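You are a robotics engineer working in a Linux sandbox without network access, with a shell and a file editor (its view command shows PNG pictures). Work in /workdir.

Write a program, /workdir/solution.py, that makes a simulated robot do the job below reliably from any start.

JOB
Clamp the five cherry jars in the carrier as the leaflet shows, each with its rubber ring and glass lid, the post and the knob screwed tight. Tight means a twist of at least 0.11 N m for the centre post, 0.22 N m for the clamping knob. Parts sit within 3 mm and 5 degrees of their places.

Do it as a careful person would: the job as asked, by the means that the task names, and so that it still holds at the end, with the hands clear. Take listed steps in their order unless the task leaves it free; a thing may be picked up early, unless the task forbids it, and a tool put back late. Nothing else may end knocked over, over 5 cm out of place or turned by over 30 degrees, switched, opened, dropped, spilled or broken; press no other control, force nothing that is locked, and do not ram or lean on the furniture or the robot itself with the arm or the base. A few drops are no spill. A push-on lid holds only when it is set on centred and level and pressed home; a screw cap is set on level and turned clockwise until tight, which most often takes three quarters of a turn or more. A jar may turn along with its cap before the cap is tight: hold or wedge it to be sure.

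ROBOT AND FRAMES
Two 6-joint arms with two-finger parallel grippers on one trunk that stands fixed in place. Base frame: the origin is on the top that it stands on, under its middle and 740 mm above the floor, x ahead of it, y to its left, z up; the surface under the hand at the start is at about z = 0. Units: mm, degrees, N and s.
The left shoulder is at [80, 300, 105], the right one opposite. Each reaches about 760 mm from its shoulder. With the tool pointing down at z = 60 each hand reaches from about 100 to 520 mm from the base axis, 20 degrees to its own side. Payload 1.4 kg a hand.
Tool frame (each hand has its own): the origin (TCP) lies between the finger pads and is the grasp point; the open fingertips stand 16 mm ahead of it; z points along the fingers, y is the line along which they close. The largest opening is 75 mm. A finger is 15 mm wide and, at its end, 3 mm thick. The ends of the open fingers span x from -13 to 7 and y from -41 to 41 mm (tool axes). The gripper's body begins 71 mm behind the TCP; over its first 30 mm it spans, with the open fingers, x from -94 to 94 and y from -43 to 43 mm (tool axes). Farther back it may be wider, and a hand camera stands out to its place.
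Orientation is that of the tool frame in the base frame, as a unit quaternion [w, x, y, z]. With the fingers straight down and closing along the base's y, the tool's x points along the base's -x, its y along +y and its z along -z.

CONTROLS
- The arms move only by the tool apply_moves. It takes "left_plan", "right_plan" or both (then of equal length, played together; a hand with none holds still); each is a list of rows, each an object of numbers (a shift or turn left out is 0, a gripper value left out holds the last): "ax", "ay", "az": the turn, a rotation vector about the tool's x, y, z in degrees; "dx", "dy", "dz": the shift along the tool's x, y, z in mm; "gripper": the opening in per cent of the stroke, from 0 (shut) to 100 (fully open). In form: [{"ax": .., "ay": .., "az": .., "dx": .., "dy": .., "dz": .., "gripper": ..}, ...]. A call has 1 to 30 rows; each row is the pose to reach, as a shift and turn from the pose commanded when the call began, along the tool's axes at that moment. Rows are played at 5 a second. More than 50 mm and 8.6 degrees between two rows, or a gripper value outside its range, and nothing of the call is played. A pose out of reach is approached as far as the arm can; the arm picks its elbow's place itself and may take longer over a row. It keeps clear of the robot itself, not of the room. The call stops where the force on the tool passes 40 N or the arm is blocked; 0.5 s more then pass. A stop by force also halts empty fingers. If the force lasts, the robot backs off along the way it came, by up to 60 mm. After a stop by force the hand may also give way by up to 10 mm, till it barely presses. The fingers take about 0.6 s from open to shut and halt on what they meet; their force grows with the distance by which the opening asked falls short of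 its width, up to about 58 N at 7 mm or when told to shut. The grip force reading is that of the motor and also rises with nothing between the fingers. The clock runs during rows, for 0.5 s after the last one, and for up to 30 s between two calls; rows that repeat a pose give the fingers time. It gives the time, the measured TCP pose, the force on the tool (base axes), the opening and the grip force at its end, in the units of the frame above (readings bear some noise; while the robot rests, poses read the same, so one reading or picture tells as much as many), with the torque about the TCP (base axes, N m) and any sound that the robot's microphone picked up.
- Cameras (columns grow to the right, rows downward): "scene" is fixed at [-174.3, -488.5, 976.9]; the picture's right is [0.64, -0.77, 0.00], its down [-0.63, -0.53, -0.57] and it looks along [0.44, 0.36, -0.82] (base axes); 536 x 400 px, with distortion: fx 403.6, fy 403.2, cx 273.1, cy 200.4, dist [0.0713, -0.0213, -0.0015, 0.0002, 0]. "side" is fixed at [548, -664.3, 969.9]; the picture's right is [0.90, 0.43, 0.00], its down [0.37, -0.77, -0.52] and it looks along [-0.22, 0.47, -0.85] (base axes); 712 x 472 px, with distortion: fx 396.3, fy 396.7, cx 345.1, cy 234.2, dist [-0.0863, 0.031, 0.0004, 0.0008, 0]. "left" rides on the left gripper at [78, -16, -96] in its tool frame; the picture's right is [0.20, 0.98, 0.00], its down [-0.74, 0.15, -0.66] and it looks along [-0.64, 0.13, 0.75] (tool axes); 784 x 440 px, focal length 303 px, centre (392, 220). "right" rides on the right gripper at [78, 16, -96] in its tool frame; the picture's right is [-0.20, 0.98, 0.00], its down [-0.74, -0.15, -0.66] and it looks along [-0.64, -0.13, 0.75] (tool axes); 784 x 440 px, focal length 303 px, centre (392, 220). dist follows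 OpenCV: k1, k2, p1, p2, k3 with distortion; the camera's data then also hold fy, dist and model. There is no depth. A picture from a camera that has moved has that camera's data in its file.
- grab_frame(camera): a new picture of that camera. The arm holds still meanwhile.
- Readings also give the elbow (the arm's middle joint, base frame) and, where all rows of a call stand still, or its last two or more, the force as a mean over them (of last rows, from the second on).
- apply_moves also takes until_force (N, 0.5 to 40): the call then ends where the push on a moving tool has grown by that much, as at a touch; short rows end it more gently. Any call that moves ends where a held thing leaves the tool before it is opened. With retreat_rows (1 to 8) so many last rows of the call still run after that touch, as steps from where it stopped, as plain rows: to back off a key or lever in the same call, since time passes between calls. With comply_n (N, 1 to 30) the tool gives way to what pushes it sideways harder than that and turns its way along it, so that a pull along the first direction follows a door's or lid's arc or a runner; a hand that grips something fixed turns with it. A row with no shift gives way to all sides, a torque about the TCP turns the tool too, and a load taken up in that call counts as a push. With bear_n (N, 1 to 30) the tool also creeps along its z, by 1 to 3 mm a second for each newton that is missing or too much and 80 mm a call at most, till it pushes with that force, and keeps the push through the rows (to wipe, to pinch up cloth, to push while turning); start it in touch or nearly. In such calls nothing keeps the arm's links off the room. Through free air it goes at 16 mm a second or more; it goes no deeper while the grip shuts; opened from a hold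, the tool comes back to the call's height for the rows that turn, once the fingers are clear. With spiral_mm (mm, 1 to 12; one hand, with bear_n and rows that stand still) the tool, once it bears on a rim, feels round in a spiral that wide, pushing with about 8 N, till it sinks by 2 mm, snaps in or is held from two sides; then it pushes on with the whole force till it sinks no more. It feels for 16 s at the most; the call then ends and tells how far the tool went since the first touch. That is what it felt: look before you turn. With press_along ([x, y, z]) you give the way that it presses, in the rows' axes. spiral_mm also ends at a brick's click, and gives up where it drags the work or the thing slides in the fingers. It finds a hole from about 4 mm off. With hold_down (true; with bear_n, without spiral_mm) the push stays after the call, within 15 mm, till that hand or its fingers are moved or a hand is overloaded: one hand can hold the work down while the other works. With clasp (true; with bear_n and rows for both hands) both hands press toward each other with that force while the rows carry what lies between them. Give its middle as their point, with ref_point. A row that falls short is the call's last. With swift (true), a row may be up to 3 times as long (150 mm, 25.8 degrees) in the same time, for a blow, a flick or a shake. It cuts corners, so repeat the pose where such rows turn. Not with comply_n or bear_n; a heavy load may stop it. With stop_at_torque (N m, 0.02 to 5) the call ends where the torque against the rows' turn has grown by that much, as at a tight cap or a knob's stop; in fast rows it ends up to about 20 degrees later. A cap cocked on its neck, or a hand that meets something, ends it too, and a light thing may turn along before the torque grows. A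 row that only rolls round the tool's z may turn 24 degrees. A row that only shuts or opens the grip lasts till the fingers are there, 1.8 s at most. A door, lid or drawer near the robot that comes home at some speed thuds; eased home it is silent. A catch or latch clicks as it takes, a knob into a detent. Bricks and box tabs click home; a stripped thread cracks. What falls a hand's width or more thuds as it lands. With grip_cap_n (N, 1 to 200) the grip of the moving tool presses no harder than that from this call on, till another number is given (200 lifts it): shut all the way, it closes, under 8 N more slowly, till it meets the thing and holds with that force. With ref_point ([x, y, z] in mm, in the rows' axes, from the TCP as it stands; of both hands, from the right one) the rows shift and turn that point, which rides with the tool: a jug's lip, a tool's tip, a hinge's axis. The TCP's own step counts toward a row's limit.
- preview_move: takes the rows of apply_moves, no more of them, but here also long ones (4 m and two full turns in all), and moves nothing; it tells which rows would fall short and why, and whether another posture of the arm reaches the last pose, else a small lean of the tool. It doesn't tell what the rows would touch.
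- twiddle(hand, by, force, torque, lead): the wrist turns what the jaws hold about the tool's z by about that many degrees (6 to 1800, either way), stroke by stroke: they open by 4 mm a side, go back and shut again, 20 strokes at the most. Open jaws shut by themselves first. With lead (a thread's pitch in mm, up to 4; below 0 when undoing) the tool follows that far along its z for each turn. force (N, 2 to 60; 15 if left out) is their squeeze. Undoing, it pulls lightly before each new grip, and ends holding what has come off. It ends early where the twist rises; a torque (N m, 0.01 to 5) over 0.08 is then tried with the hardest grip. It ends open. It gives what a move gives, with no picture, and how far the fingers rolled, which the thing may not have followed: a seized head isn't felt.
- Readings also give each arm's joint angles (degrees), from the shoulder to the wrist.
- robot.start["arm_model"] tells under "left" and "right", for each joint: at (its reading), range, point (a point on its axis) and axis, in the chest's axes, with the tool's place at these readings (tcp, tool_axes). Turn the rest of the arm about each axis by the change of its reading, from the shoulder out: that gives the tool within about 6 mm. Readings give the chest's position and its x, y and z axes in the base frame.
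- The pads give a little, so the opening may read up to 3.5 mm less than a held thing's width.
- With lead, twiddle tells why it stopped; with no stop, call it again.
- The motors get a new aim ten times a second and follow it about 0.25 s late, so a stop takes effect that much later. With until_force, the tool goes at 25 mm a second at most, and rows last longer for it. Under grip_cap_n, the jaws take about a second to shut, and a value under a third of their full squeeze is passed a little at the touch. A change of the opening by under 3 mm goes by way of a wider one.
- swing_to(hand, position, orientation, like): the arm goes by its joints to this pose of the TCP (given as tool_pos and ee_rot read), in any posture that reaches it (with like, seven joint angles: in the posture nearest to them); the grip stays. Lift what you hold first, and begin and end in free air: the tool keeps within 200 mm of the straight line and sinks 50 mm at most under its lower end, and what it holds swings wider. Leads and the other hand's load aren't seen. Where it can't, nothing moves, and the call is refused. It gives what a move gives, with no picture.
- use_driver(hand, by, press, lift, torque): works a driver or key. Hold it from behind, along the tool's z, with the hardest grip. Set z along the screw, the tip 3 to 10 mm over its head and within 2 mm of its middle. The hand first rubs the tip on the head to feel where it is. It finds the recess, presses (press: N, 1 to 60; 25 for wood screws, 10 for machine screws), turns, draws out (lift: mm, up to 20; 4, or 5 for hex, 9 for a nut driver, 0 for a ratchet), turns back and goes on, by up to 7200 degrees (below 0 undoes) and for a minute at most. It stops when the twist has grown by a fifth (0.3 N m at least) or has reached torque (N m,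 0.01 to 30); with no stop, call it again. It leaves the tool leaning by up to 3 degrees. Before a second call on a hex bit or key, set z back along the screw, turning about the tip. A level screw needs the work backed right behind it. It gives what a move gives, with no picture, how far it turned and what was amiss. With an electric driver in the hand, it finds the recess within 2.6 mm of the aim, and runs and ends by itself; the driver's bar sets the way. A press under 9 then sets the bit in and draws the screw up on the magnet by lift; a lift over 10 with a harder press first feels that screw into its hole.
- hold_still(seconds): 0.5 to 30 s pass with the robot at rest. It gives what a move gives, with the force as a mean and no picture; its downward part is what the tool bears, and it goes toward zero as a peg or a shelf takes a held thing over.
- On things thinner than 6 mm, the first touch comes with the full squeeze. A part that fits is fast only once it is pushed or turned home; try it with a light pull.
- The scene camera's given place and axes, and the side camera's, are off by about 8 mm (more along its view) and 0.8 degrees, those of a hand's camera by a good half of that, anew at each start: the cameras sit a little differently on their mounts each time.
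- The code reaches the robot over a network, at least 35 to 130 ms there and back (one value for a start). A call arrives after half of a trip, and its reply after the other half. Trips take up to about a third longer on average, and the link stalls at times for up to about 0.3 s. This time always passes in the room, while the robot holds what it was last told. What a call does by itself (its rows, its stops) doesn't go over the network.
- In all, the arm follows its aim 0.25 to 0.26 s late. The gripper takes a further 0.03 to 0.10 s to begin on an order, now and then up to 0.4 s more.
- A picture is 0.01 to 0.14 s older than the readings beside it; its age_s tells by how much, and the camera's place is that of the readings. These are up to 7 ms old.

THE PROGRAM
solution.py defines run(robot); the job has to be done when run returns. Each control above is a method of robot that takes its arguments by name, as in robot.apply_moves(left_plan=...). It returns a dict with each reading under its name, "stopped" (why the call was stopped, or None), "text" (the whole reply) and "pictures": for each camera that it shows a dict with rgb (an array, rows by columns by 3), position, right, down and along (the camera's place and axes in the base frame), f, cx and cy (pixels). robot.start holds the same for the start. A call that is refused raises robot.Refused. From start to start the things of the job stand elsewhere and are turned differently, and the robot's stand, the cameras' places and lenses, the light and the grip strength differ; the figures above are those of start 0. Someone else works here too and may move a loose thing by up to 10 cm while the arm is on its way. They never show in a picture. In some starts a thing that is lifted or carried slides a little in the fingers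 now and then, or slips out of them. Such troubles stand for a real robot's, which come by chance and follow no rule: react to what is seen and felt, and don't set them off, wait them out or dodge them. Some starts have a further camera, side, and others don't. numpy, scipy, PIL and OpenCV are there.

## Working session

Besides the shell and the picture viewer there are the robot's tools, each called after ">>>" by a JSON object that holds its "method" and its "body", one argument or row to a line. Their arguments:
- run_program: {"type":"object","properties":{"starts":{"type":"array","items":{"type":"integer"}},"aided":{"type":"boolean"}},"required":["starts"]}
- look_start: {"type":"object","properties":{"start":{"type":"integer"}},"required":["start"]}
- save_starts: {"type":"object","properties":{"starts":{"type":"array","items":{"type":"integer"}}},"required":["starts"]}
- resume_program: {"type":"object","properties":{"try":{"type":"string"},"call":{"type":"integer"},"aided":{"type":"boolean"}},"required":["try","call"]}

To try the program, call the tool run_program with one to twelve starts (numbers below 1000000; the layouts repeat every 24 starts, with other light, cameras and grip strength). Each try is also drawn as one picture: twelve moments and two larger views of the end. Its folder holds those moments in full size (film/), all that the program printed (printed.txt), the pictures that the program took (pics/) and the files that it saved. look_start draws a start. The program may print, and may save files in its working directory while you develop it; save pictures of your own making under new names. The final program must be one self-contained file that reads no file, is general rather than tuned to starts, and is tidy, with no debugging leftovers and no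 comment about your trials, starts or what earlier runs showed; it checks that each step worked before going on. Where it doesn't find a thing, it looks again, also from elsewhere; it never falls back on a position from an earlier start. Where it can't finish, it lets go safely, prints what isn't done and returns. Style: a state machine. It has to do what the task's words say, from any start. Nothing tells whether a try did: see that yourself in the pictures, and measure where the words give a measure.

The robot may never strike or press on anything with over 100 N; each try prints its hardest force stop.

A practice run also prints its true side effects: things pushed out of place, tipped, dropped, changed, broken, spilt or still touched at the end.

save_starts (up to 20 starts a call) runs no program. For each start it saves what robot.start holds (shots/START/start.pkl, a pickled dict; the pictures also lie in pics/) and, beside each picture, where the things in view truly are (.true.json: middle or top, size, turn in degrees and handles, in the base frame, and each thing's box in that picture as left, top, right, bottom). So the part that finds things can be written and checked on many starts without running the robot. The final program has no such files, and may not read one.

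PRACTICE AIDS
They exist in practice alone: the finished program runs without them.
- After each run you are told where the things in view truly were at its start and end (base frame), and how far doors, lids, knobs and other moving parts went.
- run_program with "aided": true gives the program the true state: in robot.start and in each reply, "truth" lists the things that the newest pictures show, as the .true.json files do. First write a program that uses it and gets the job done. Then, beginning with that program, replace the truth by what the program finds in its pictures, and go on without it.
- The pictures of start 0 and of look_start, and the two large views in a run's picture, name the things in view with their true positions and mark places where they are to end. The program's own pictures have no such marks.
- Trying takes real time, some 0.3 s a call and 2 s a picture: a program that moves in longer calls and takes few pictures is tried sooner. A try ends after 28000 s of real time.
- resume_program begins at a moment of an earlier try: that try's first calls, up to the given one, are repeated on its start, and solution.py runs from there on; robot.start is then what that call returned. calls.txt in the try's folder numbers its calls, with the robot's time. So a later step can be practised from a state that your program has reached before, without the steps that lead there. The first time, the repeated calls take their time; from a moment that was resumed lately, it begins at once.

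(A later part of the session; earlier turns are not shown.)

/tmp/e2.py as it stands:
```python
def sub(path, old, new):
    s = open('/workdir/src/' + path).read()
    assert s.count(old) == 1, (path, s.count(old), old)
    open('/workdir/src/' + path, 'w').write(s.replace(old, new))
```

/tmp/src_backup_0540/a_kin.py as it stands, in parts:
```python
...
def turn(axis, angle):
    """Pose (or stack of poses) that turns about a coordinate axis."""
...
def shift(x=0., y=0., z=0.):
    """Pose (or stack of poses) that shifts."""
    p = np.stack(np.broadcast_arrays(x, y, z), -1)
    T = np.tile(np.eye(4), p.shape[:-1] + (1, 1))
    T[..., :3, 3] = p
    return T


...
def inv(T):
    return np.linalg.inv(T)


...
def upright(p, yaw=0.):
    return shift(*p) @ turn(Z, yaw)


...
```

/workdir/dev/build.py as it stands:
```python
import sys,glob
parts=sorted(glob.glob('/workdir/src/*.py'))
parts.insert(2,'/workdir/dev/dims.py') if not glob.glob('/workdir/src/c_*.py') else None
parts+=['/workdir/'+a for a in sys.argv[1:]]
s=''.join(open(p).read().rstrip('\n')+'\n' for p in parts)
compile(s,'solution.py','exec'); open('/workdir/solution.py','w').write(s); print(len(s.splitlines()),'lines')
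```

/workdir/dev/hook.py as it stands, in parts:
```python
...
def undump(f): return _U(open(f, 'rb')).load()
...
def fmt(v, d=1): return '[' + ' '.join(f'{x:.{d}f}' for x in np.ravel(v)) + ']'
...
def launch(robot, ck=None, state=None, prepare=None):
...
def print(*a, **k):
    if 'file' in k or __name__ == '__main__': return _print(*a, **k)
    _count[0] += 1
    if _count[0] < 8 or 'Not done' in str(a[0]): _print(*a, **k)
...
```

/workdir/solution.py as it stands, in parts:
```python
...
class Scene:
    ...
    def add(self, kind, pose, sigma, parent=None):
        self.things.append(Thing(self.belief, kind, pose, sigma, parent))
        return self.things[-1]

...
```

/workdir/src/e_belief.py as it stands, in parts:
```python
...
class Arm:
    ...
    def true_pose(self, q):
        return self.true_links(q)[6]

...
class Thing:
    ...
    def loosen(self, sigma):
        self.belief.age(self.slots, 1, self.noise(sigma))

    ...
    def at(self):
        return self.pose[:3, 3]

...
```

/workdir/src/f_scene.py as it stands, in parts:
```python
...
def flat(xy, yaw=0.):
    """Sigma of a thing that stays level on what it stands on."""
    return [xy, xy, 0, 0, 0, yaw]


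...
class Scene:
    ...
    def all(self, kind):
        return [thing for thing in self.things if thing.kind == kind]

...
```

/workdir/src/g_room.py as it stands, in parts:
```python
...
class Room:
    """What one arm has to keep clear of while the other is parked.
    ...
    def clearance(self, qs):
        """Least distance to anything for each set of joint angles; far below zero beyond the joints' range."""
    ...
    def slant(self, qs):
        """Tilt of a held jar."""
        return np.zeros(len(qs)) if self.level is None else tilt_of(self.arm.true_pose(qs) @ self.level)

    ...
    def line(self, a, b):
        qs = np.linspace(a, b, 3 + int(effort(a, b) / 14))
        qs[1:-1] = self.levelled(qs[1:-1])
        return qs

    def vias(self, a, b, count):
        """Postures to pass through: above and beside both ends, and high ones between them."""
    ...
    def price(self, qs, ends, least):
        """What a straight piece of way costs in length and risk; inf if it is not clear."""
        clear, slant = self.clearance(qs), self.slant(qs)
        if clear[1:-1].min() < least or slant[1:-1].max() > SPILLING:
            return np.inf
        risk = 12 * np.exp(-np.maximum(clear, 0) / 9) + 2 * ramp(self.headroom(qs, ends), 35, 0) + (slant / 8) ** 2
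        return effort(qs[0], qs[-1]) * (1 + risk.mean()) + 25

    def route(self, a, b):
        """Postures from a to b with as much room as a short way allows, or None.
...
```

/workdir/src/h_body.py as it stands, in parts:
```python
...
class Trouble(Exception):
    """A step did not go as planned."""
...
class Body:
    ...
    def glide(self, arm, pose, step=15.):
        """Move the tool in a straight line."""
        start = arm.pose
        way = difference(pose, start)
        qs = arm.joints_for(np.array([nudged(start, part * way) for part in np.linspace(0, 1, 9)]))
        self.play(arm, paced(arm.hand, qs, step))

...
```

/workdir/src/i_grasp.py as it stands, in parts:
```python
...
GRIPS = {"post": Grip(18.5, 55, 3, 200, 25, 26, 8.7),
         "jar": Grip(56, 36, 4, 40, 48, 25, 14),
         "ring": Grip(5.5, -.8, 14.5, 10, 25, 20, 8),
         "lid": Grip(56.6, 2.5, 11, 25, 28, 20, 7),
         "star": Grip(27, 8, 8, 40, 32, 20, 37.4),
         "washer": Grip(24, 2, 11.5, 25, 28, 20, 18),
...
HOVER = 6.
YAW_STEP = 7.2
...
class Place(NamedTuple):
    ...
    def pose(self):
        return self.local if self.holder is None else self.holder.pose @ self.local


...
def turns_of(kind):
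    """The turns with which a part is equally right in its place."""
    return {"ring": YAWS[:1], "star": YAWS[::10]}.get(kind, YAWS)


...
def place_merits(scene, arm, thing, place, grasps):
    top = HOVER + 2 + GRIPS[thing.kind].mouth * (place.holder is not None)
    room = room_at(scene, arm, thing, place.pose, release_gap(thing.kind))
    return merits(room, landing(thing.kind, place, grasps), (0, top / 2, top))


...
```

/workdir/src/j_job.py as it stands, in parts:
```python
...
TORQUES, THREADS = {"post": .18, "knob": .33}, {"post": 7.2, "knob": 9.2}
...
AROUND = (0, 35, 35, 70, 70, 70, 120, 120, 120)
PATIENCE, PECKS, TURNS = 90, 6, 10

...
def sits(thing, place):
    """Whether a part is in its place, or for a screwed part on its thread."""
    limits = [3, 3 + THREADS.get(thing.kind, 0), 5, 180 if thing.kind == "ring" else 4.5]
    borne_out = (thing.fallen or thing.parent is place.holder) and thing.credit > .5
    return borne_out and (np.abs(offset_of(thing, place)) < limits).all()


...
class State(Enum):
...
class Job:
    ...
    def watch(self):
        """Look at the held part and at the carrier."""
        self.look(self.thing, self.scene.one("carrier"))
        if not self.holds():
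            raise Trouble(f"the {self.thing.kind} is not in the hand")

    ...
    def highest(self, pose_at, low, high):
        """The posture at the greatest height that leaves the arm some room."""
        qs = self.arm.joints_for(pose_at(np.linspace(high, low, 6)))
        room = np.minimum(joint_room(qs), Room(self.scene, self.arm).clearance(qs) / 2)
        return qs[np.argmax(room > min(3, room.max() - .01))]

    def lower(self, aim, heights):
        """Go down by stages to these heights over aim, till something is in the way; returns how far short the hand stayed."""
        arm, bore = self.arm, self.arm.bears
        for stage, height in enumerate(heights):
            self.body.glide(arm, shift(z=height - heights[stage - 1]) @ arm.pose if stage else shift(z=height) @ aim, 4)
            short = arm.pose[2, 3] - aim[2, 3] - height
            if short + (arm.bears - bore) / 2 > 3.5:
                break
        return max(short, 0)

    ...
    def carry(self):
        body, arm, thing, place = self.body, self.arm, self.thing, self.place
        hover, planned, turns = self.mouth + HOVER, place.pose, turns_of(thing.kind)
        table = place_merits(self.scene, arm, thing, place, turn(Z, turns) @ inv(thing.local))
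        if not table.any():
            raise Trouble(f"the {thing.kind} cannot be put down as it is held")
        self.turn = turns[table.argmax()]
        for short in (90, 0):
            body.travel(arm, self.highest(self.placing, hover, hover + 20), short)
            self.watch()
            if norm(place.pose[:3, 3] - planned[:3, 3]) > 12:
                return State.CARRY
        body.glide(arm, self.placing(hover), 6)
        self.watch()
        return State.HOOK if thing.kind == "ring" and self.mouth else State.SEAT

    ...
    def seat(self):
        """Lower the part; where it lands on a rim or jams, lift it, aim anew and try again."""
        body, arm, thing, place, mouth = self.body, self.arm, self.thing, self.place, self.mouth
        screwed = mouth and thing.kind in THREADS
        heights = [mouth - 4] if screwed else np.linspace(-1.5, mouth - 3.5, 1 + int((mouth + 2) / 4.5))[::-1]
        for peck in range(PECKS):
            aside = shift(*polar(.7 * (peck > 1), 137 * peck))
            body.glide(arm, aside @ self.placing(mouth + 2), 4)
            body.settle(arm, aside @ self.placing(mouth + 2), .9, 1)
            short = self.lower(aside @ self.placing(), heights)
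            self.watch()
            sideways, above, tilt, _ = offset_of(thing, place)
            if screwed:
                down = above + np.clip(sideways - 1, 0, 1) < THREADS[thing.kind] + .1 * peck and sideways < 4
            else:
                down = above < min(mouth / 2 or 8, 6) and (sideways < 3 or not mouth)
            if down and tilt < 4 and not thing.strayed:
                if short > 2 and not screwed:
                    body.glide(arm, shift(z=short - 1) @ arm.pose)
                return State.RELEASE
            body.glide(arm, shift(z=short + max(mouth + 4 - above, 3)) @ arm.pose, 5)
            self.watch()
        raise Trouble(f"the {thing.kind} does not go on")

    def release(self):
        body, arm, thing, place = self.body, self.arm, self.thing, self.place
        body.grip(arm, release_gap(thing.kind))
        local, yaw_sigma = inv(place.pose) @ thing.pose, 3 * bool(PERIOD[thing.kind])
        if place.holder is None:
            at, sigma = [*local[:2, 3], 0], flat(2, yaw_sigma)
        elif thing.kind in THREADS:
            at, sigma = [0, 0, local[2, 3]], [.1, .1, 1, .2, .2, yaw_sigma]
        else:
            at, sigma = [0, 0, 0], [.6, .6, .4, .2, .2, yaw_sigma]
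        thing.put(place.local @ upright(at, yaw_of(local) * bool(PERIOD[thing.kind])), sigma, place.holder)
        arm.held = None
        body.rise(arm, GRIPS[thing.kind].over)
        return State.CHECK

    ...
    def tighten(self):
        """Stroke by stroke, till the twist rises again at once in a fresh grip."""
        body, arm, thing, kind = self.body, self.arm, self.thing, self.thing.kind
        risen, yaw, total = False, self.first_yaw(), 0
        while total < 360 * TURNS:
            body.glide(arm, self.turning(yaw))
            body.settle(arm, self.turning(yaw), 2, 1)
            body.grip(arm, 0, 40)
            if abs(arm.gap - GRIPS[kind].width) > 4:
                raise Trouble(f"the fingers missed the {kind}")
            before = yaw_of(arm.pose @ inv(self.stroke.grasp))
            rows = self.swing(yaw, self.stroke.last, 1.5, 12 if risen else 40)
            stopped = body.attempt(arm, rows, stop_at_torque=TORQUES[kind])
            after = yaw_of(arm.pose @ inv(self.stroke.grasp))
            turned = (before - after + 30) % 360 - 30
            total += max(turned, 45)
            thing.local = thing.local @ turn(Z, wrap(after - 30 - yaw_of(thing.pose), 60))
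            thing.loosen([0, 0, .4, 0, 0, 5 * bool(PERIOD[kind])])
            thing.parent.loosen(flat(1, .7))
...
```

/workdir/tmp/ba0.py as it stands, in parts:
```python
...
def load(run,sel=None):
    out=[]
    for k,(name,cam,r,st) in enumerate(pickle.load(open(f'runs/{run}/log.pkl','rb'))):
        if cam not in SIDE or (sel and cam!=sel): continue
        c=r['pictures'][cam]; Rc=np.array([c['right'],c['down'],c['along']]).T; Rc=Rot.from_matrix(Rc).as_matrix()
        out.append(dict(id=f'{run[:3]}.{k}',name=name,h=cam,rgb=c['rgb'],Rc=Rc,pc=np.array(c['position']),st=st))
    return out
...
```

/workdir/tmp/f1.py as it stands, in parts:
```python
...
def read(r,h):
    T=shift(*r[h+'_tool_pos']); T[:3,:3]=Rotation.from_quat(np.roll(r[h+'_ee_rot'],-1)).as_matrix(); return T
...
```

```bash
cd /workdir; cat > /tmp/ed2.py <<'EOF'
exec(open('/tmp/e2.py').read())
sub('j_job.py', '''    """Whether a part is in its place, or for a screwed part on its thread."""
    limits = [3, 3 + THREADS''', '''    """Whether a part is down in its place, which then centres it, or for a screwed part on its thread."""
    limits = [4.5, 3 + THREADS''')
sub('j_job.py', '''            at, sigma = [0, 0, 0], [.6, .6, .4, .2, .2, yaw_sigma]
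''', '''            at, sigma = [0, 0, 0], [.6, .6, .4, .2, .2, yaw_sigma]
            place.holder.loosen(flat(.8 * (place.holder.kind == "jar")))
''')
sub('j_job.py', '''        if not table.any():
            raise Trouble(f"the {thing.kind} cannot be put down as it is held")
''', '''        if thing.kind == "knob":
            table = np.minimum(table, np.roll(table, START_STEPS))
        if not table.any():
            raise Trouble(f"the {thing.kind} cannot be put down as it is held")
''')
sub('j_job.py', '''PATIENCE, PECKS, TURNS = 90, 6, 10''', '''PATIENCE, PECKS, TURNS, START_STEPS = 90, 6, 10, 3''')
sub('j_job.py', '''            if down and tilt < 4 and not thing.strayed:
                if short > 2 and not screwed:
                    body.glide(arm, shift(z=short - 1) @ arm.pose)
                return State.RELEASE
            body.glide(arm, shift(z=short + max(mouth + 4 - above, 3)) @ arm.pose, 5)
            self.watch()
        raise Trouble(f"the {thing.kind} does not go on")
''', '''            down = down and tilt < 4 and not thing.strayed
            if down and screwed and thing.kind == "knob":
                if self.catches():
                    return State.RELEASE
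            elif down:
                if short > 2 and not screwed:
                    body.glide(arm, shift(z=short - 1) @ arm.pose)
                return State.RELEASE
            else:
                body.glide(arm, shift(z=short + max(mouth + 4 - above, 3)) @ arm.pose, 5)
                self.watch()
        raise Trouble(f"the {thing.kind} does not go on")

    def catches(self):
        """Turn the held part a little onto its thread, and try it with a light pull."""
        body, arm, thing = self.body, self.arm, self.thing
        level, ease = thing.at[2], max(arm.bears / 2, 0)
        body.glide(arm, upright(thing.at, -START_STEPS * YAW_STEP) @ shift(*-thing.at) @ arm.pose)
        body.glide(arm, shift(z=max(arm.bears / 2, ease / 2) + 5.5) @ arm.pose, 4)
        self.watch()
        if thing.at[2] > level + 1.5 or arm.bears > -4:
            body.glide(arm, shift(z=3) @ arm.pose, 4)
            self.watch()
        if thing.at[2] > level + 2.5:
            return False
        body.glide(arm, shift(z=arm.bears / 2.5) @ arm.pose, 4)
        return True
''')
sub('j_job.py', '''            if abs(arm.gap - GRIPS[kind].width) > 4:
''', '''            if abs(arm.gap - GRIPS[kind].width) > 4:
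                thing.placed, thing.credit = False, 0
''')
EOF
python /tmp/ed2.py; python dev/build.py dev/hook.py; python dev/tr.py 027_start96 204-235 | cut -c1-150 | grep -v "^ "; python dev/tr.py 027_start115 273-300 | cut -c1-150 | grep -v "^ "
cat > tmp/t2.py <<'EOF'
exec(open('dev/load.py').read())
for ck in sys.argv[1:]:
    job,n,name=undump('runs/'+ck); arm,thing,place=job.arm,job.thing,job.place
    turns=turns_of(thing.kind); table=place_merits(job.scene,arm,thing,place,turn(Z,turns)@inv(thing.local)); job.turn=turns[table.argmax()]
    hover=job.mouth+HOVER; goal=job.highest(job.placing,hover,hover+20); room=Room(job.scene,arm,arm.gap)
    print(ck,'from',fmt(thing.at,0),'to',fmt(place.pose[:3,3],0),'q',fmt(arm.q,0),'goal',fmt(goal,0),'clear',room.clearance([arm.q,goal]), 'merit',table.max())
    for count in (30,120):
        v=room.vias(arm.q,goal,count); ends=np.array([arm.q,goal])
        least=min(5,*(room.clearance(ends)-1.5))
        ok=[[np.isfinite(room.price(room.line(e,x),ends,least)) for x in v] for e in ends]
        print(count,len(v),'from a',np.sum(ok[0]),'from b',np.sum(ok[1]),'both',np.sum(np.all(ok,0)))
        if count==120:
            for k in (0,1): print([fmt((arm.true_pose(x)@thing.local)[:3,3],0) for x,o in zip(v,ok[k]) if o][:14])
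    L=room.line(arm.q,goal); print(room.clearance(L).round(),room.slant(L).round())
    t0=time.time(); r=room.route(arm.q,goal); print(r is not None,time.time()-t0)
EOF
timeout 300 python tmp/t2.py 027_start96/ck0204_carry.pkl 027_start115/ck0273_carry.pkl
```

```text
2503 lines
204 CARRY jar t=446
TROUBLE there is no clear way
204 RECOVER jar t=446
206 CARRY jar t=456
TROUBLE there is no clear way
206 RECOVER jar t=456
208 CARRY jar t=467
214 SEAT jar t=480
219 RELEASE jar t=488
221 CHECK jar t=491
222 CHOOSE t=491
223 APPROACH jar right at [310 139 0] pitch 10 -> [334 -106 8] t=498
227 GRASP jar t=508
234 CARRY jar t=518
273 CARRY jar t=555
TROUBLE there is no clear way
273 RECOVER jar t=555
275 CARRY jar t=574
TROUBLE there is no clear way
275 RECOVER jar t=574
277 CARRY jar t=592
283 SEAT jar t=602
288 RELEASE jar t=608
290 CHECK jar t=612
291 CHOOSE t=612
291 APPROACH jar left at [310 460 0] pitch 0 -> [273 112 8] t=612
295 GRASP jar t=625
027_start96/ck0204_carry.pkl from [197 428 24] to [334 -106 8] q [46 -23 132 60 -14 -61] goal [-57 47 42 71 2 4] clear [23.49 20.64] merit 0.7238485547300976
30 31 from a 29 from b 1 both 0
120 78 from a 65 from b 1 both 0
['[197 428 39]', '[197 428 59]', '[197 428 84]', '[197 428 119]', '[257 428 34]', '[307 428 69]', '[239 471 34]', '[275 506 69]', '[197 488 34]', '[197 538 69]', '[155 471 34]', '[119 506 69]', '[137 428 34]', '[87 428 69]']
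['[334 -106 63]']
[ 23.  27.  29.  32.  35.  37.  40.  42.  45.  47.  49.  52.  54.  56.  58.  58.  58.  58.  58.  58.  58.  58.  58.  58.  58.  58.  58.  58.  58.  58.  58.  58.  58.
  58.  58.  58.  58.  58.  58.  58.  58.  58.  58.  58.  58.  58.  58.  58.  58.  58.  58.  58.  58.  58.  58.  58.  58.  58.  58.  56.  46.  36.  25.  15.   4.  -6.
 -10. -19. -18. -13. -15. -18. -18. -13.  -2.   9.  21.] [0. 0. 0. 0. 0. 0. 0. 0. 0. 0. 0. 0. 0. 0. 0. 0. 0. 0. 0. 0. 0. 0. 0. 0. 0. 0. 0. 0. 0. 0. 0. 0. 0. 0. 0. 0. 0. 0. 0. 0. 0. 0. 0. 0. 0. 0. 0. 0. 0. 0. 0. 0. 0. 0. 0. 0.
 0. 0. 0. 0. 0. 0. 0. 0. 0. 0. 0. 0. 0. 0. 0. 0. 0. 0. 0. 0. 0.]
False 8.148988485336304
027_start115/ck0273_carry.pkl from [572 433 23] to [273 112 8] q [25 48 53 69 20 -109] goal [-62 3 113 66 -19 86] clear [22.77 21.6 ] merit 0.8393779378548574
30 25 from a 8 from b 10 both 0
120 31 from a 10 from b 10 both 0
['[572 433 38]', '[572 433 58]', '[529 476 33]', '[494 511 68]', '[512 433 33]', '[462 433 68]', '[529 391 33]', '[494 356 68]', '[390 332 71]', '[437 239 163]']
['[273 112 63]', '[273 112 83]', '[273 112 108]', '[195 190 93]', '[213 112 58]', '[163 112 93]', '[231 70 58]', '[195 34 93]', '[273 52 58]', '[273 2 93]']
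[ 23.  24.  18.   6.  -4.  -9. -12. -12.  -8.  -4.  -5. -10. -14. -19. -99. -99. -99. -99.  -0.  -0.  -0.  -0.  -0.   1.   3.   6.   8.   4.   0. -99. -99. -99. -99.
  -4.  -3.  -2.  -0.   0.  -7. -11. -19. -26. -24. -26. -26. -21. -17. -13. -12.  -7.  -8.  -7.  -9.  -8.  -5.  -3.  -1.   2.   4.   6.   9.  13.  15.  18.  22.] [ 1.  0.  0.  0.  0.  0.  0.  0.  0.  0.  1.  3.  5.  8. 10. 12. 15. 18. 19. 19. 20. 21. 21. 22. 22. 22. 23. 23. 23. 27. 24. 23. 22. 21. 19. 18. 17. 16. 15. 13. 12. 11.
 10.  8.  7.  5.  4.  3.  1.  0.  0.  0.  0.  0.  0.  0.  0.  0.  0.  0.  0.  0.  0.  0.  0.]
False 13.373358249664307
```

```bash
cd /workdir; cat > /tmp/ed3.py <<'EOF'
exec(open('/tmp/e2.py').read())
s=open('/workdir/src/j_job.py').read()
a=s.index('        level, ease = thing.at[2]'); b=s.index('    def release(self):')
s=s[:a]+'''        level = thing.at[2]
        body.glide(arm, upright(thing.at, -START_STEPS * YAW_STEP) @ shift(*-thing.at) @ arm.pose)
        for pull in (max(arm.bears / GIVE, 0) + 5, 3, 3):
            body.glide(arm, shift(z=pull) @ arm.pose, 4)
            self.watch()
            if thing.at[2] > level + 2:
                return False
            if arm.bears < -7:
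                break
        body.glide(arm, shift(z=arm.bears / GIVE + 1) @ arm.pose, 4)
        return True

'''+s[b:]
s=s.replace('(arm.bears - bore) / 2','(arm.bears - bore) / GIVE')
s=s.replace('''PATIENCE, PECKS, TURNS, START_STEPS = 90, 6, 10, 3''','''PATIENCE, PECKS, TURNS, START_STEPS = 90, 6, 10, 3
# Newtons for each mm that a hand is kept from where it is sent.
GIVE = 2.''')
open('/workdir/src/j_job.py','w').write(s)
EOF
python /tmp/ed3.py; cat > dev/x2.py <<'EOF'
def run(robot): launch(robot, ck='027_start113/ck0727_release.pkl', state='seat')
EOF
python dev/build.py dev/hook.py dev/x2.py
```

```text
2506 lines
```

>>> {"method": "resume_program", "body": {
  "try": "027_start113",
  "call": 727,
  "aided": true
}}

```text
start 113: the program ran to its end; ended at 1596 s after 121 calls; force stops 0; side effects: none; picture: runs/030_start113/film.png
truly, at the start (base frame, mm): jar carrier middle [325.0, 50.0, 11.0], turned -90.0 degrees; cherry jar middle [187.0, 238.0, 38.0], turned 96.0 degrees; rubber ring middle [480.0, 460.0, 18.0], turned -179.0 degrees; glass lid middle [269.0, -161.0, 7.0], turned -89.0 degrees; cherry jar middle [258.0, 512.0, 38.0], turned -149.0 degrees; rubber ring middle [481.0, 380.0, 18.0], turned -179.0 degrees; glass lid middle [129.0, 88.0, 7.0], turned 175.0 degrees; cherry jar middle [607.0, 477.0, 38.0], turned -156.0 degrees; rubber ring middle [482.0, 300.0, 18.0], turned -179.0 degrees; glass lid middle [69.0, -134.0, 7.0], turned 83.0 degrees; cherry jar middle [338.0, 266.0, 38.0], turned -6.0 degrees; rubber ring middle [483.0, 220.0, 18.0], turned -179.0 degrees; glass lid middle [497.0, 21.0, 7.0], turned -143.0 degrees; cherry jar middle [274.0, 373.0, 38.0], turned 54.0 degrees; rubber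 ring middle [484.0, 140.0, 18.0], turned -179.0 degrees; glass lid middle [358.0, -382.0, 7.0], turned 36.0 degrees
truly, at the end (base frame, mm): jar carrier middle [325.0, 50.0, 11.0], turned -90.0 degrees; cherry jar middle [272.0, 12.0, 45.0], turned -55.0 degrees; rubber ring middle [269.0, 10.0, 75.0], turned -144.0 degrees; glass lid middle [271.0, 88.0, 83.0], turned 149.0 degrees; cherry jar middle [270.0, 89.0, 46.0], turned -98.0 degrees; rubber ring middle [266.0, 91.0, 75.0], turned 144.0 degrees; glass lid middle [391.0, 50.0, 83.0], turned -99.0 degrees; cherry jar middle [344.0, 112.0, 46.0], turned -42.0 degrees; rubber ring middle [346.0, 117.0, 75.0], turned 72.0 degrees; glass lid middle [273.0, 12.0, 83.0], turned -10.0 degrees; cherry jar middle [392.0, 49.0, 46.0], turned 152.0 degrees; rubber ring middle [346.0, -17.0, 75.0], turned -73.0 degrees; glass lid middle [345.0, 112.0, 83.0], turned -151.0 degrees; cherry jar middle [344.0, -12.0, 45.0], turned -62.0 degrees; rubber ring middle [396.0, 48.0, 75.0], turned 0.0 degrees; glass lid middle [343.0, -12.0, 83.0], turned 137.0 degrees
```

```bash
cd /workdir; cat $(ls -td runs/*/ | head -1)trace.txt | cut -c1-130 | awk 'NR<36 || /STOP|FINISH|TROUBLE/'
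```

```text
727 SEAT knob  t=1316 cpu=0
  728 3r rel[-0.2 -0.7 9.4] tilt 0.2 yaw 50 F[-3 -3 -1] Tz -0.02 gap 36.0/35  
  729 3r rel[1.0 -0.1 9.1] tilt 0.4 yaw 50 F[3 4 2] Tz -0.03 gap 36.0/36  
  730 3r rel[1.3 -0.1 8.3] tilt 0.2 yaw 50 F[2 2 7] Tz -0.04 gap 36.0/35  
  731 LOOK seen rel[0.7 0.5 7.9] tilt 0.2 yaw 50 LLSRLLWk inhand[-2.1 -0.3 0.4 0.5 -0.5 -0.0]
  732 11r rel[0.3 0.8 7.5] tilt 0.5 yaw 30 F[1 0 3] Tz 0.03 gap 36.0/35  
  733 4r rel[0.1 0.7 8.6] tilt 0.2 yaw 30 F[2 1 -5] Tz 0.09 gap 36.0/35  
  734 LOOK seen rel[0.9 0.3 8.0] tilt 0.1 yaw 30 LLLSLLWkP inhand[-2.1 -0.3 0.5 0.5 -0.5 -0.0]
  735 3r rel[0.6 0.5 9.1] tilt 0.4 yaw 29 F[2 1 -11] Tz 0.11 gap 36.0/36  
  736 LOOK seen rel[0.7 0.2 8.1] tilt 0.4 yaw 29 LLLSLLWkP inhand[-2.1 -0.3 0.4 0.5 -0.6 -0.0]
  737 4r rel[0.5 0.1 7.3] tilt 0.2 yaw 29 F[4 4 0] Tz 0.04 gap 36.0/35  
737 RELEASE knob  t=1329 cpu=2
  738 2r rel[0.5 0.1 8.2] tilt 0.0 yaw 29 F[2 3 2] Tz 0.04 gap 45.1/0  
  739 7r rel[0.0 -0.0 8.2] tilt 0.0 yaw -0 F[2 2 0] Tz 0.00 gap 45.1/0  
739 CHECK knob  t=1332 cpu=2
  740 LOOK seen rel[0.0 0.0 8.5] tilt 0.1 yaw 0 LSRLLWk 
OFFSET True [0.0 8.5 0.1 0.0] 
740 CHOOSE   t=1332 cpu=3
740 STRADDLE knob  t=1332 cpu=3
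  741 20r hand[-55.4 -551.4 153.9] yaw -46 z 130.9 carrier[325.9 47.5 -0.2] F[-1 2 -4] Tz 0.00 gap 45.1/0  
  742 18r hand[0.9 -0.3 18.6] yaw 21 z 130.9 carrier[325.9 47.5 -0.2] F[0 1 1] Tz -0.05 gap 59.8/0  
  743 LOOK seen hand[1.5 -0.2 19.1] yaw 21 z 130.8 carrier[325.9 47.5 -0.2] LLSLLWK 
  744 4r hand[-0.2 1.3 4.4] yaw 21 z 130.8 carrier[325.9 47.5 -0.2] F[2 -1 0] Tz 0.00 gap 59.8/0  
  745 LOOK seen hand[-0.6 1.2 3.9] yaw 21 z 130.9 carrier[325.9 47.5 -0.2] LLSLLWK 
745 TIGHTEN knob left pitch 16 22..-122 t=1344 cpu=5
  746 3r hand[-0.5 0.9 -1.1] yaw 22 z 130.9 carrier[325.9 47.5 -0.2] F[1 -2 1] Tz -0.04 gap 59.8/0  
  747 2r hand[0.3 0.3 -0.2] yaw 22 z 130.9 carrier[325.9 47.5 -0.2] F[-3 2 0] Tz -0.01 gap 36.4/35  
  748 23r hand[-0.2 -0.0 -0.7] yaw -122 z 130.9 carrier[325.9 47.5 -0.2] F[-4 2 0] Tz 0.01 gap 36.4/35 stop_at_torque  
  749 2r hand[-0.4 -0.1 -0.4] yaw -122 z 130.9 carrier[325.9 47.5 -0.2] F[-1 0 -0] Tz 0.01 gap 45.1/0  
  750 LOOK seen hand[-0.4 -0.4 -0.4] yaw -122 z 130.8 carrier[325.9 47.8 0.0] LSRLRLWK 
  751 23r hand[-0.3 -0.5 -0.6] yaw 21 z 130.8 carrier[325.9 47.8 0.0] F[1 -2 1] Tz 0.01 gap 45.1/0  
  752 3r hand[0.1 0.7 -0.6] yaw 21 z 130.8 carrier[325.9 47.8 0.0] F[1 -1 -0] Tz -0.08 gap 45.1/0  
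  753 2r hand[0.0 0.7 -0.5] yaw 22 z 130.8 carrier[325.9 47.8 0.0] F[-0 0 0] Tz -0.03 gap 36.4/35  
  754 23r hand[0.6 1.0 -1.2] yaw -122 z 130.8 carrier[325.9 47.8 0.0] F[-4 2 0] Tz 0.08 gap 36.4/35 stop_at_torque  
  755 2r hand[0.5 1.0 -1.1] yaw -122 z 130.8 carrier[325.9 47.8 0.0] F[-1 -1 0] Tz -0.03 gap 45.1/0  
  838 23r hand[0.6 -0.8 -0.5] yaw -44 z 123.8 carrier[326.1 48.2 -0.2] F[2 -1 2] Tz -0.09 gap 36.4/36 stop_at_torque STOP stopped 
  844 30r hand[-0.2 -0.2 -0.7] yaw 21 z 123.8 carrier[326.2 48.0 -0.1] F[-1 2 -0] Tz -0.11 gap 36.0/36 stop_at_torque STOP stopped
847 FINISH carrier  t=1592 cpu=15
```

```bash
cd /workdir; cp -r src /tmp/src_backup_0720; python dev/build.py; python - <<'EOF'
import ast,re,collections
s=open('solution.py').read(); t=ast.parse(s)
names=collections.Counter(re.findall(r'[A-Za-z_]\w*',s))
defs=set()
for n in ast.walk(t):
    if isinstance(n,(ast.FunctionDef,ast.ClassDef)): defs.add(n.name)
    if isinstance(n,ast.Name) and isinstance(n.ctx,ast.Store): defs.add(n.id)
    if isinstance(n,ast.Attribute) and isinstance(n.ctx,ast.Store): defs.add(n.attr)
    if isinstance(n,ast.arg): defs.add(n.arg)
print('once:',sorted(d for d in defs if names[d]==1))
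for f in ast.walk(t):
    if isinstance(f,ast.FunctionDef):
        st={n.id for n in ast.walk(f) if isinstance(n,ast.Name) and isinstance(n.ctx,ast.Store)}|{a.arg for a in f.args.args}
        ld={n.id for n in ast.walk(f) if isinstance(n,ast.Name) and isinstance(n.ctx,ast.Load)}
        u=st-ld-{'_','self'}
        if u: print('unused in',f.name,u)
stores={n.attr for n in ast.walk(t) if isinstance(n,ast.Attribute) and isinstance(n.ctx,ast.Store)}
loads={n.attr for n in ast.walk(t) if isinstance(n,ast.Attribute) and isinstance(n.ctx,ast.Load)}
print('attrs never read',stores-loads)
print(sum(len(l)>120 for l in s.split('\n')),'lines over 120')
EOF
awk 'length>120 {print FILENAME":"FNR": "$0}' src/*.py | cut -c5-; grep -il "crack\|thud" runs/02[5-7]*/trace.txt | wc -l; grep -hoi "sound.*\|heard.*" runs/027*/trace.txt | sort | uniq -c | sort -rn | head
```

```text
2390 lines
once: ['joints_of']
unused in hit {'eye'}
unused in edges {'eye'}
attrs never read {'index'}
26 lines over 120
c_parts.py:3: # ---------------------------------------------------------------- the parts, each in a frame at the middle of its underside
d_picture.py:38:     "stand": lambda red, blue, light: ramp(red, .03, .19) * ramp(red, .45, .3) * ramp(blue, 0, -.1) * ramp(blue, -.45, -.3),
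d_picture.py:94:         behind, ahead = (np.isfinite(first_hit(solids, eye, rays_of(pixels + k * normals) @ T[:3, :3])) for k in (-.4, .4))
d_picture.py:97:         self.index, self.points, self.pixels, self.normals = index[keep], points[index[keep]], pixels[keep], normals[keep]
d_picture.py:130:         merit = np.sqrt(here) * (here >= before) * (here >= after) * (here > 4) * np.exp(-.5 * (steps[4:-4] / reach) ** 2)
e_belief.py:91:         return base @ pose_of(self.errors[self.BASE]) @ inv(base), pose_of(self.errors[self.TOOL] + self.errors[self.REST])
f_scene.py:75:     pattern = np.max([darkness * (np.hypot(across - a, up - b) < radius) for a, b, radius, darkness in LEAFLET_BLOTS], 0)
f_scene.py:89:             laid = cv2.warpPerspective(image, lens @ plane, (361, len(up)), flags=cv2.INTER_LINEAR | cv2.WARP_INVERSE_MAP)
f_scene.py:90:             shown = (laid[..., 1] > .99) & (plane[2, 0] * np.arange(361) + plane[2, 1] * up[:, :1] / LEAFLET_STEP + plane[2, 2] > 60)
f_scene.py:92:             total += shown * np.clip(blurred(laid[..., 0] * shown, 6) / (blurred(shown, 6) + 1e-6) - laid[..., 0], -.3, .3)
f_scene.py:97:         best = max((best_at(best[1] + 4 * step * i, best[2] + 2 * step * j) for i in (-1, 0, 1) for j in (-1, 0, 1)), key=lambda hit: hit[0])
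f_scene.py:189:             rivals = [self.fit(arm.camera, picture, thing.kind, thing.pose, covariance + doubt, thing, seed) for seed in range(8)]
f_scene.py:202:         for thing in sorted(self.things, key=lambda thing: (distance[thing] - RADIUS[thing.kind]) * TRICKY.get(thing.kind, 1)):
f_tfallen.py:72:     yaws = bearing(planes) - bearing(edge) + np.degrees(np.arccos(np.clip(cosines, -1, 1))) * rng.choice((-1, 1), len(near))
f_tfallen.py:138:     score, pose = max((polished(scene, thing, pose, views) for pose in poses), key=lambda hit: hit[0], default=(0, None))
g_room.py:101:         things = [thing for thing in scene.things if thing.kind in COLUMNS and thing is not arm.held and thing not in gone]
i_grasp.py:178:     columns = np.vstack([TRUNK, scene.rack] + [columns_of(other.kind, other.pose) for other in scene.things if other is not thing])
i_grasp.py:199:             plans += [best_plan(picks[arm] * best_turn(kind, turned[arm]) * steadiness(kind) ** .2 * onward * (.1 if kind == "post" else .55),
i_grasp.py:262:     plans = [best_plan(picks[thing][arm] * seats[arm] * (.1 if thing.fallen and kind == "knob" else 1), arm, thing, place)
i_grasp.py:274:     places = [Place(None, upright(spot, yaw)) for spot in free_spots(scene, thing, scene.one("carrier").at) for yaw in YAWS[::5]]
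i_grasp.py:306:             worth = np.minimum(window, .45) * steadiness(kind) * (steps if kind == "knob" else min(steps, 9) + steps / 2)
i_grasp.py:308:             strokes.append(Stroke(worth.max(), arm, grasp_of(kind, 0., PITCHES[pitch]), YAWS[yaw], YAWS[yaw] - steps * YAW_STEP))
j_job.py:9: SURVEY = np.array([(25, -12, 78, 70, 0, 0), (22, 0, 95, 80, -45, 90), (0, 15, 75, 82, -45, 90), (-6, -16, 104, 83, 10, 85),
j_job.py:34:     return np.array([norm(local[:2, 3]), local[2, 3], tilt_of(local), abs(wrap(yaw_of(local), period)) * (period > YAW_STEP)])
j_job.py:150:         """Go down by stages to these heights over aim, till something is in the way; returns how far short the hand stayed."""
j_job.py:420:         body.travel(self.arm, self.highest(lambda height: self.turning(yaw, height), .6 * over, over + 10), 0, approach_gap(thing.kind))
8
```

```bash
cd /workdir; grep -hoiE ".{30}(crack|thud).{30}" runs/02[5-7]*/trace.txt | sed 's/[0-9.-]\+/N/g' | sort | uniq -c | sort -rn | head; python - <<'EOF'
import pickle,glob,collections,re
c=collections.Counter()
for f in glob.glob('runs/027*/log.pkl'):
    for n,k,kw,out in pickle.load(open(f,'rb')):
        for l in out['text'].split('\n'):
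            if not l.startswith(('left_', 'right_', 'chest', 'time', 'left joints', 'right joints', 'truth')): c[re.sub(r'[-\d.]+','N',l)[:200]]+=1
for k,v in c.most_common(30): print(v,k)
EOF
grep -n "joints_of\|\.index\b" dev/*.py tmp/r1.py | head
```

```text
      1 N] Tz N gap N/N  heard: thud | stops so far: N, the hardes
3149 taken
26 stopped in row N (left hand): the torque grew by the amount asked; the commanded pose is now the measured one
20 stopped in row N (right hand): the torque grew by the amount asked; the commanded pose is now the measured one
1 stopped in row N (right hand): the held thing left the tool; the commanded pose is now the measured one
dev/ba.py:26:                if ok.mean()>.3: v['cache'].append((i,o.index[ok],(o.pixels+d[:,None]*o.normals)[ok],o.normals[ok],o.coloured[ok],[len(x.edges(inv(T)[:3,3])[0]) for x in SOLIDS[i.kind]]))
dev/bot0.py:13:    def q(s,h): return joints_of(h,s.st[h+'_joint angles'])
dev/kin.py:16:def joints_of(h,a):
tmp/r1.py:8:            first=min((t for t in sc.all(kind) if not t.placed),key=(lambda t:t.credit) if near is None else (lambda t: norm(t.at[:2]-near))); at=first.pose; idx=sc.things.index(first)
```

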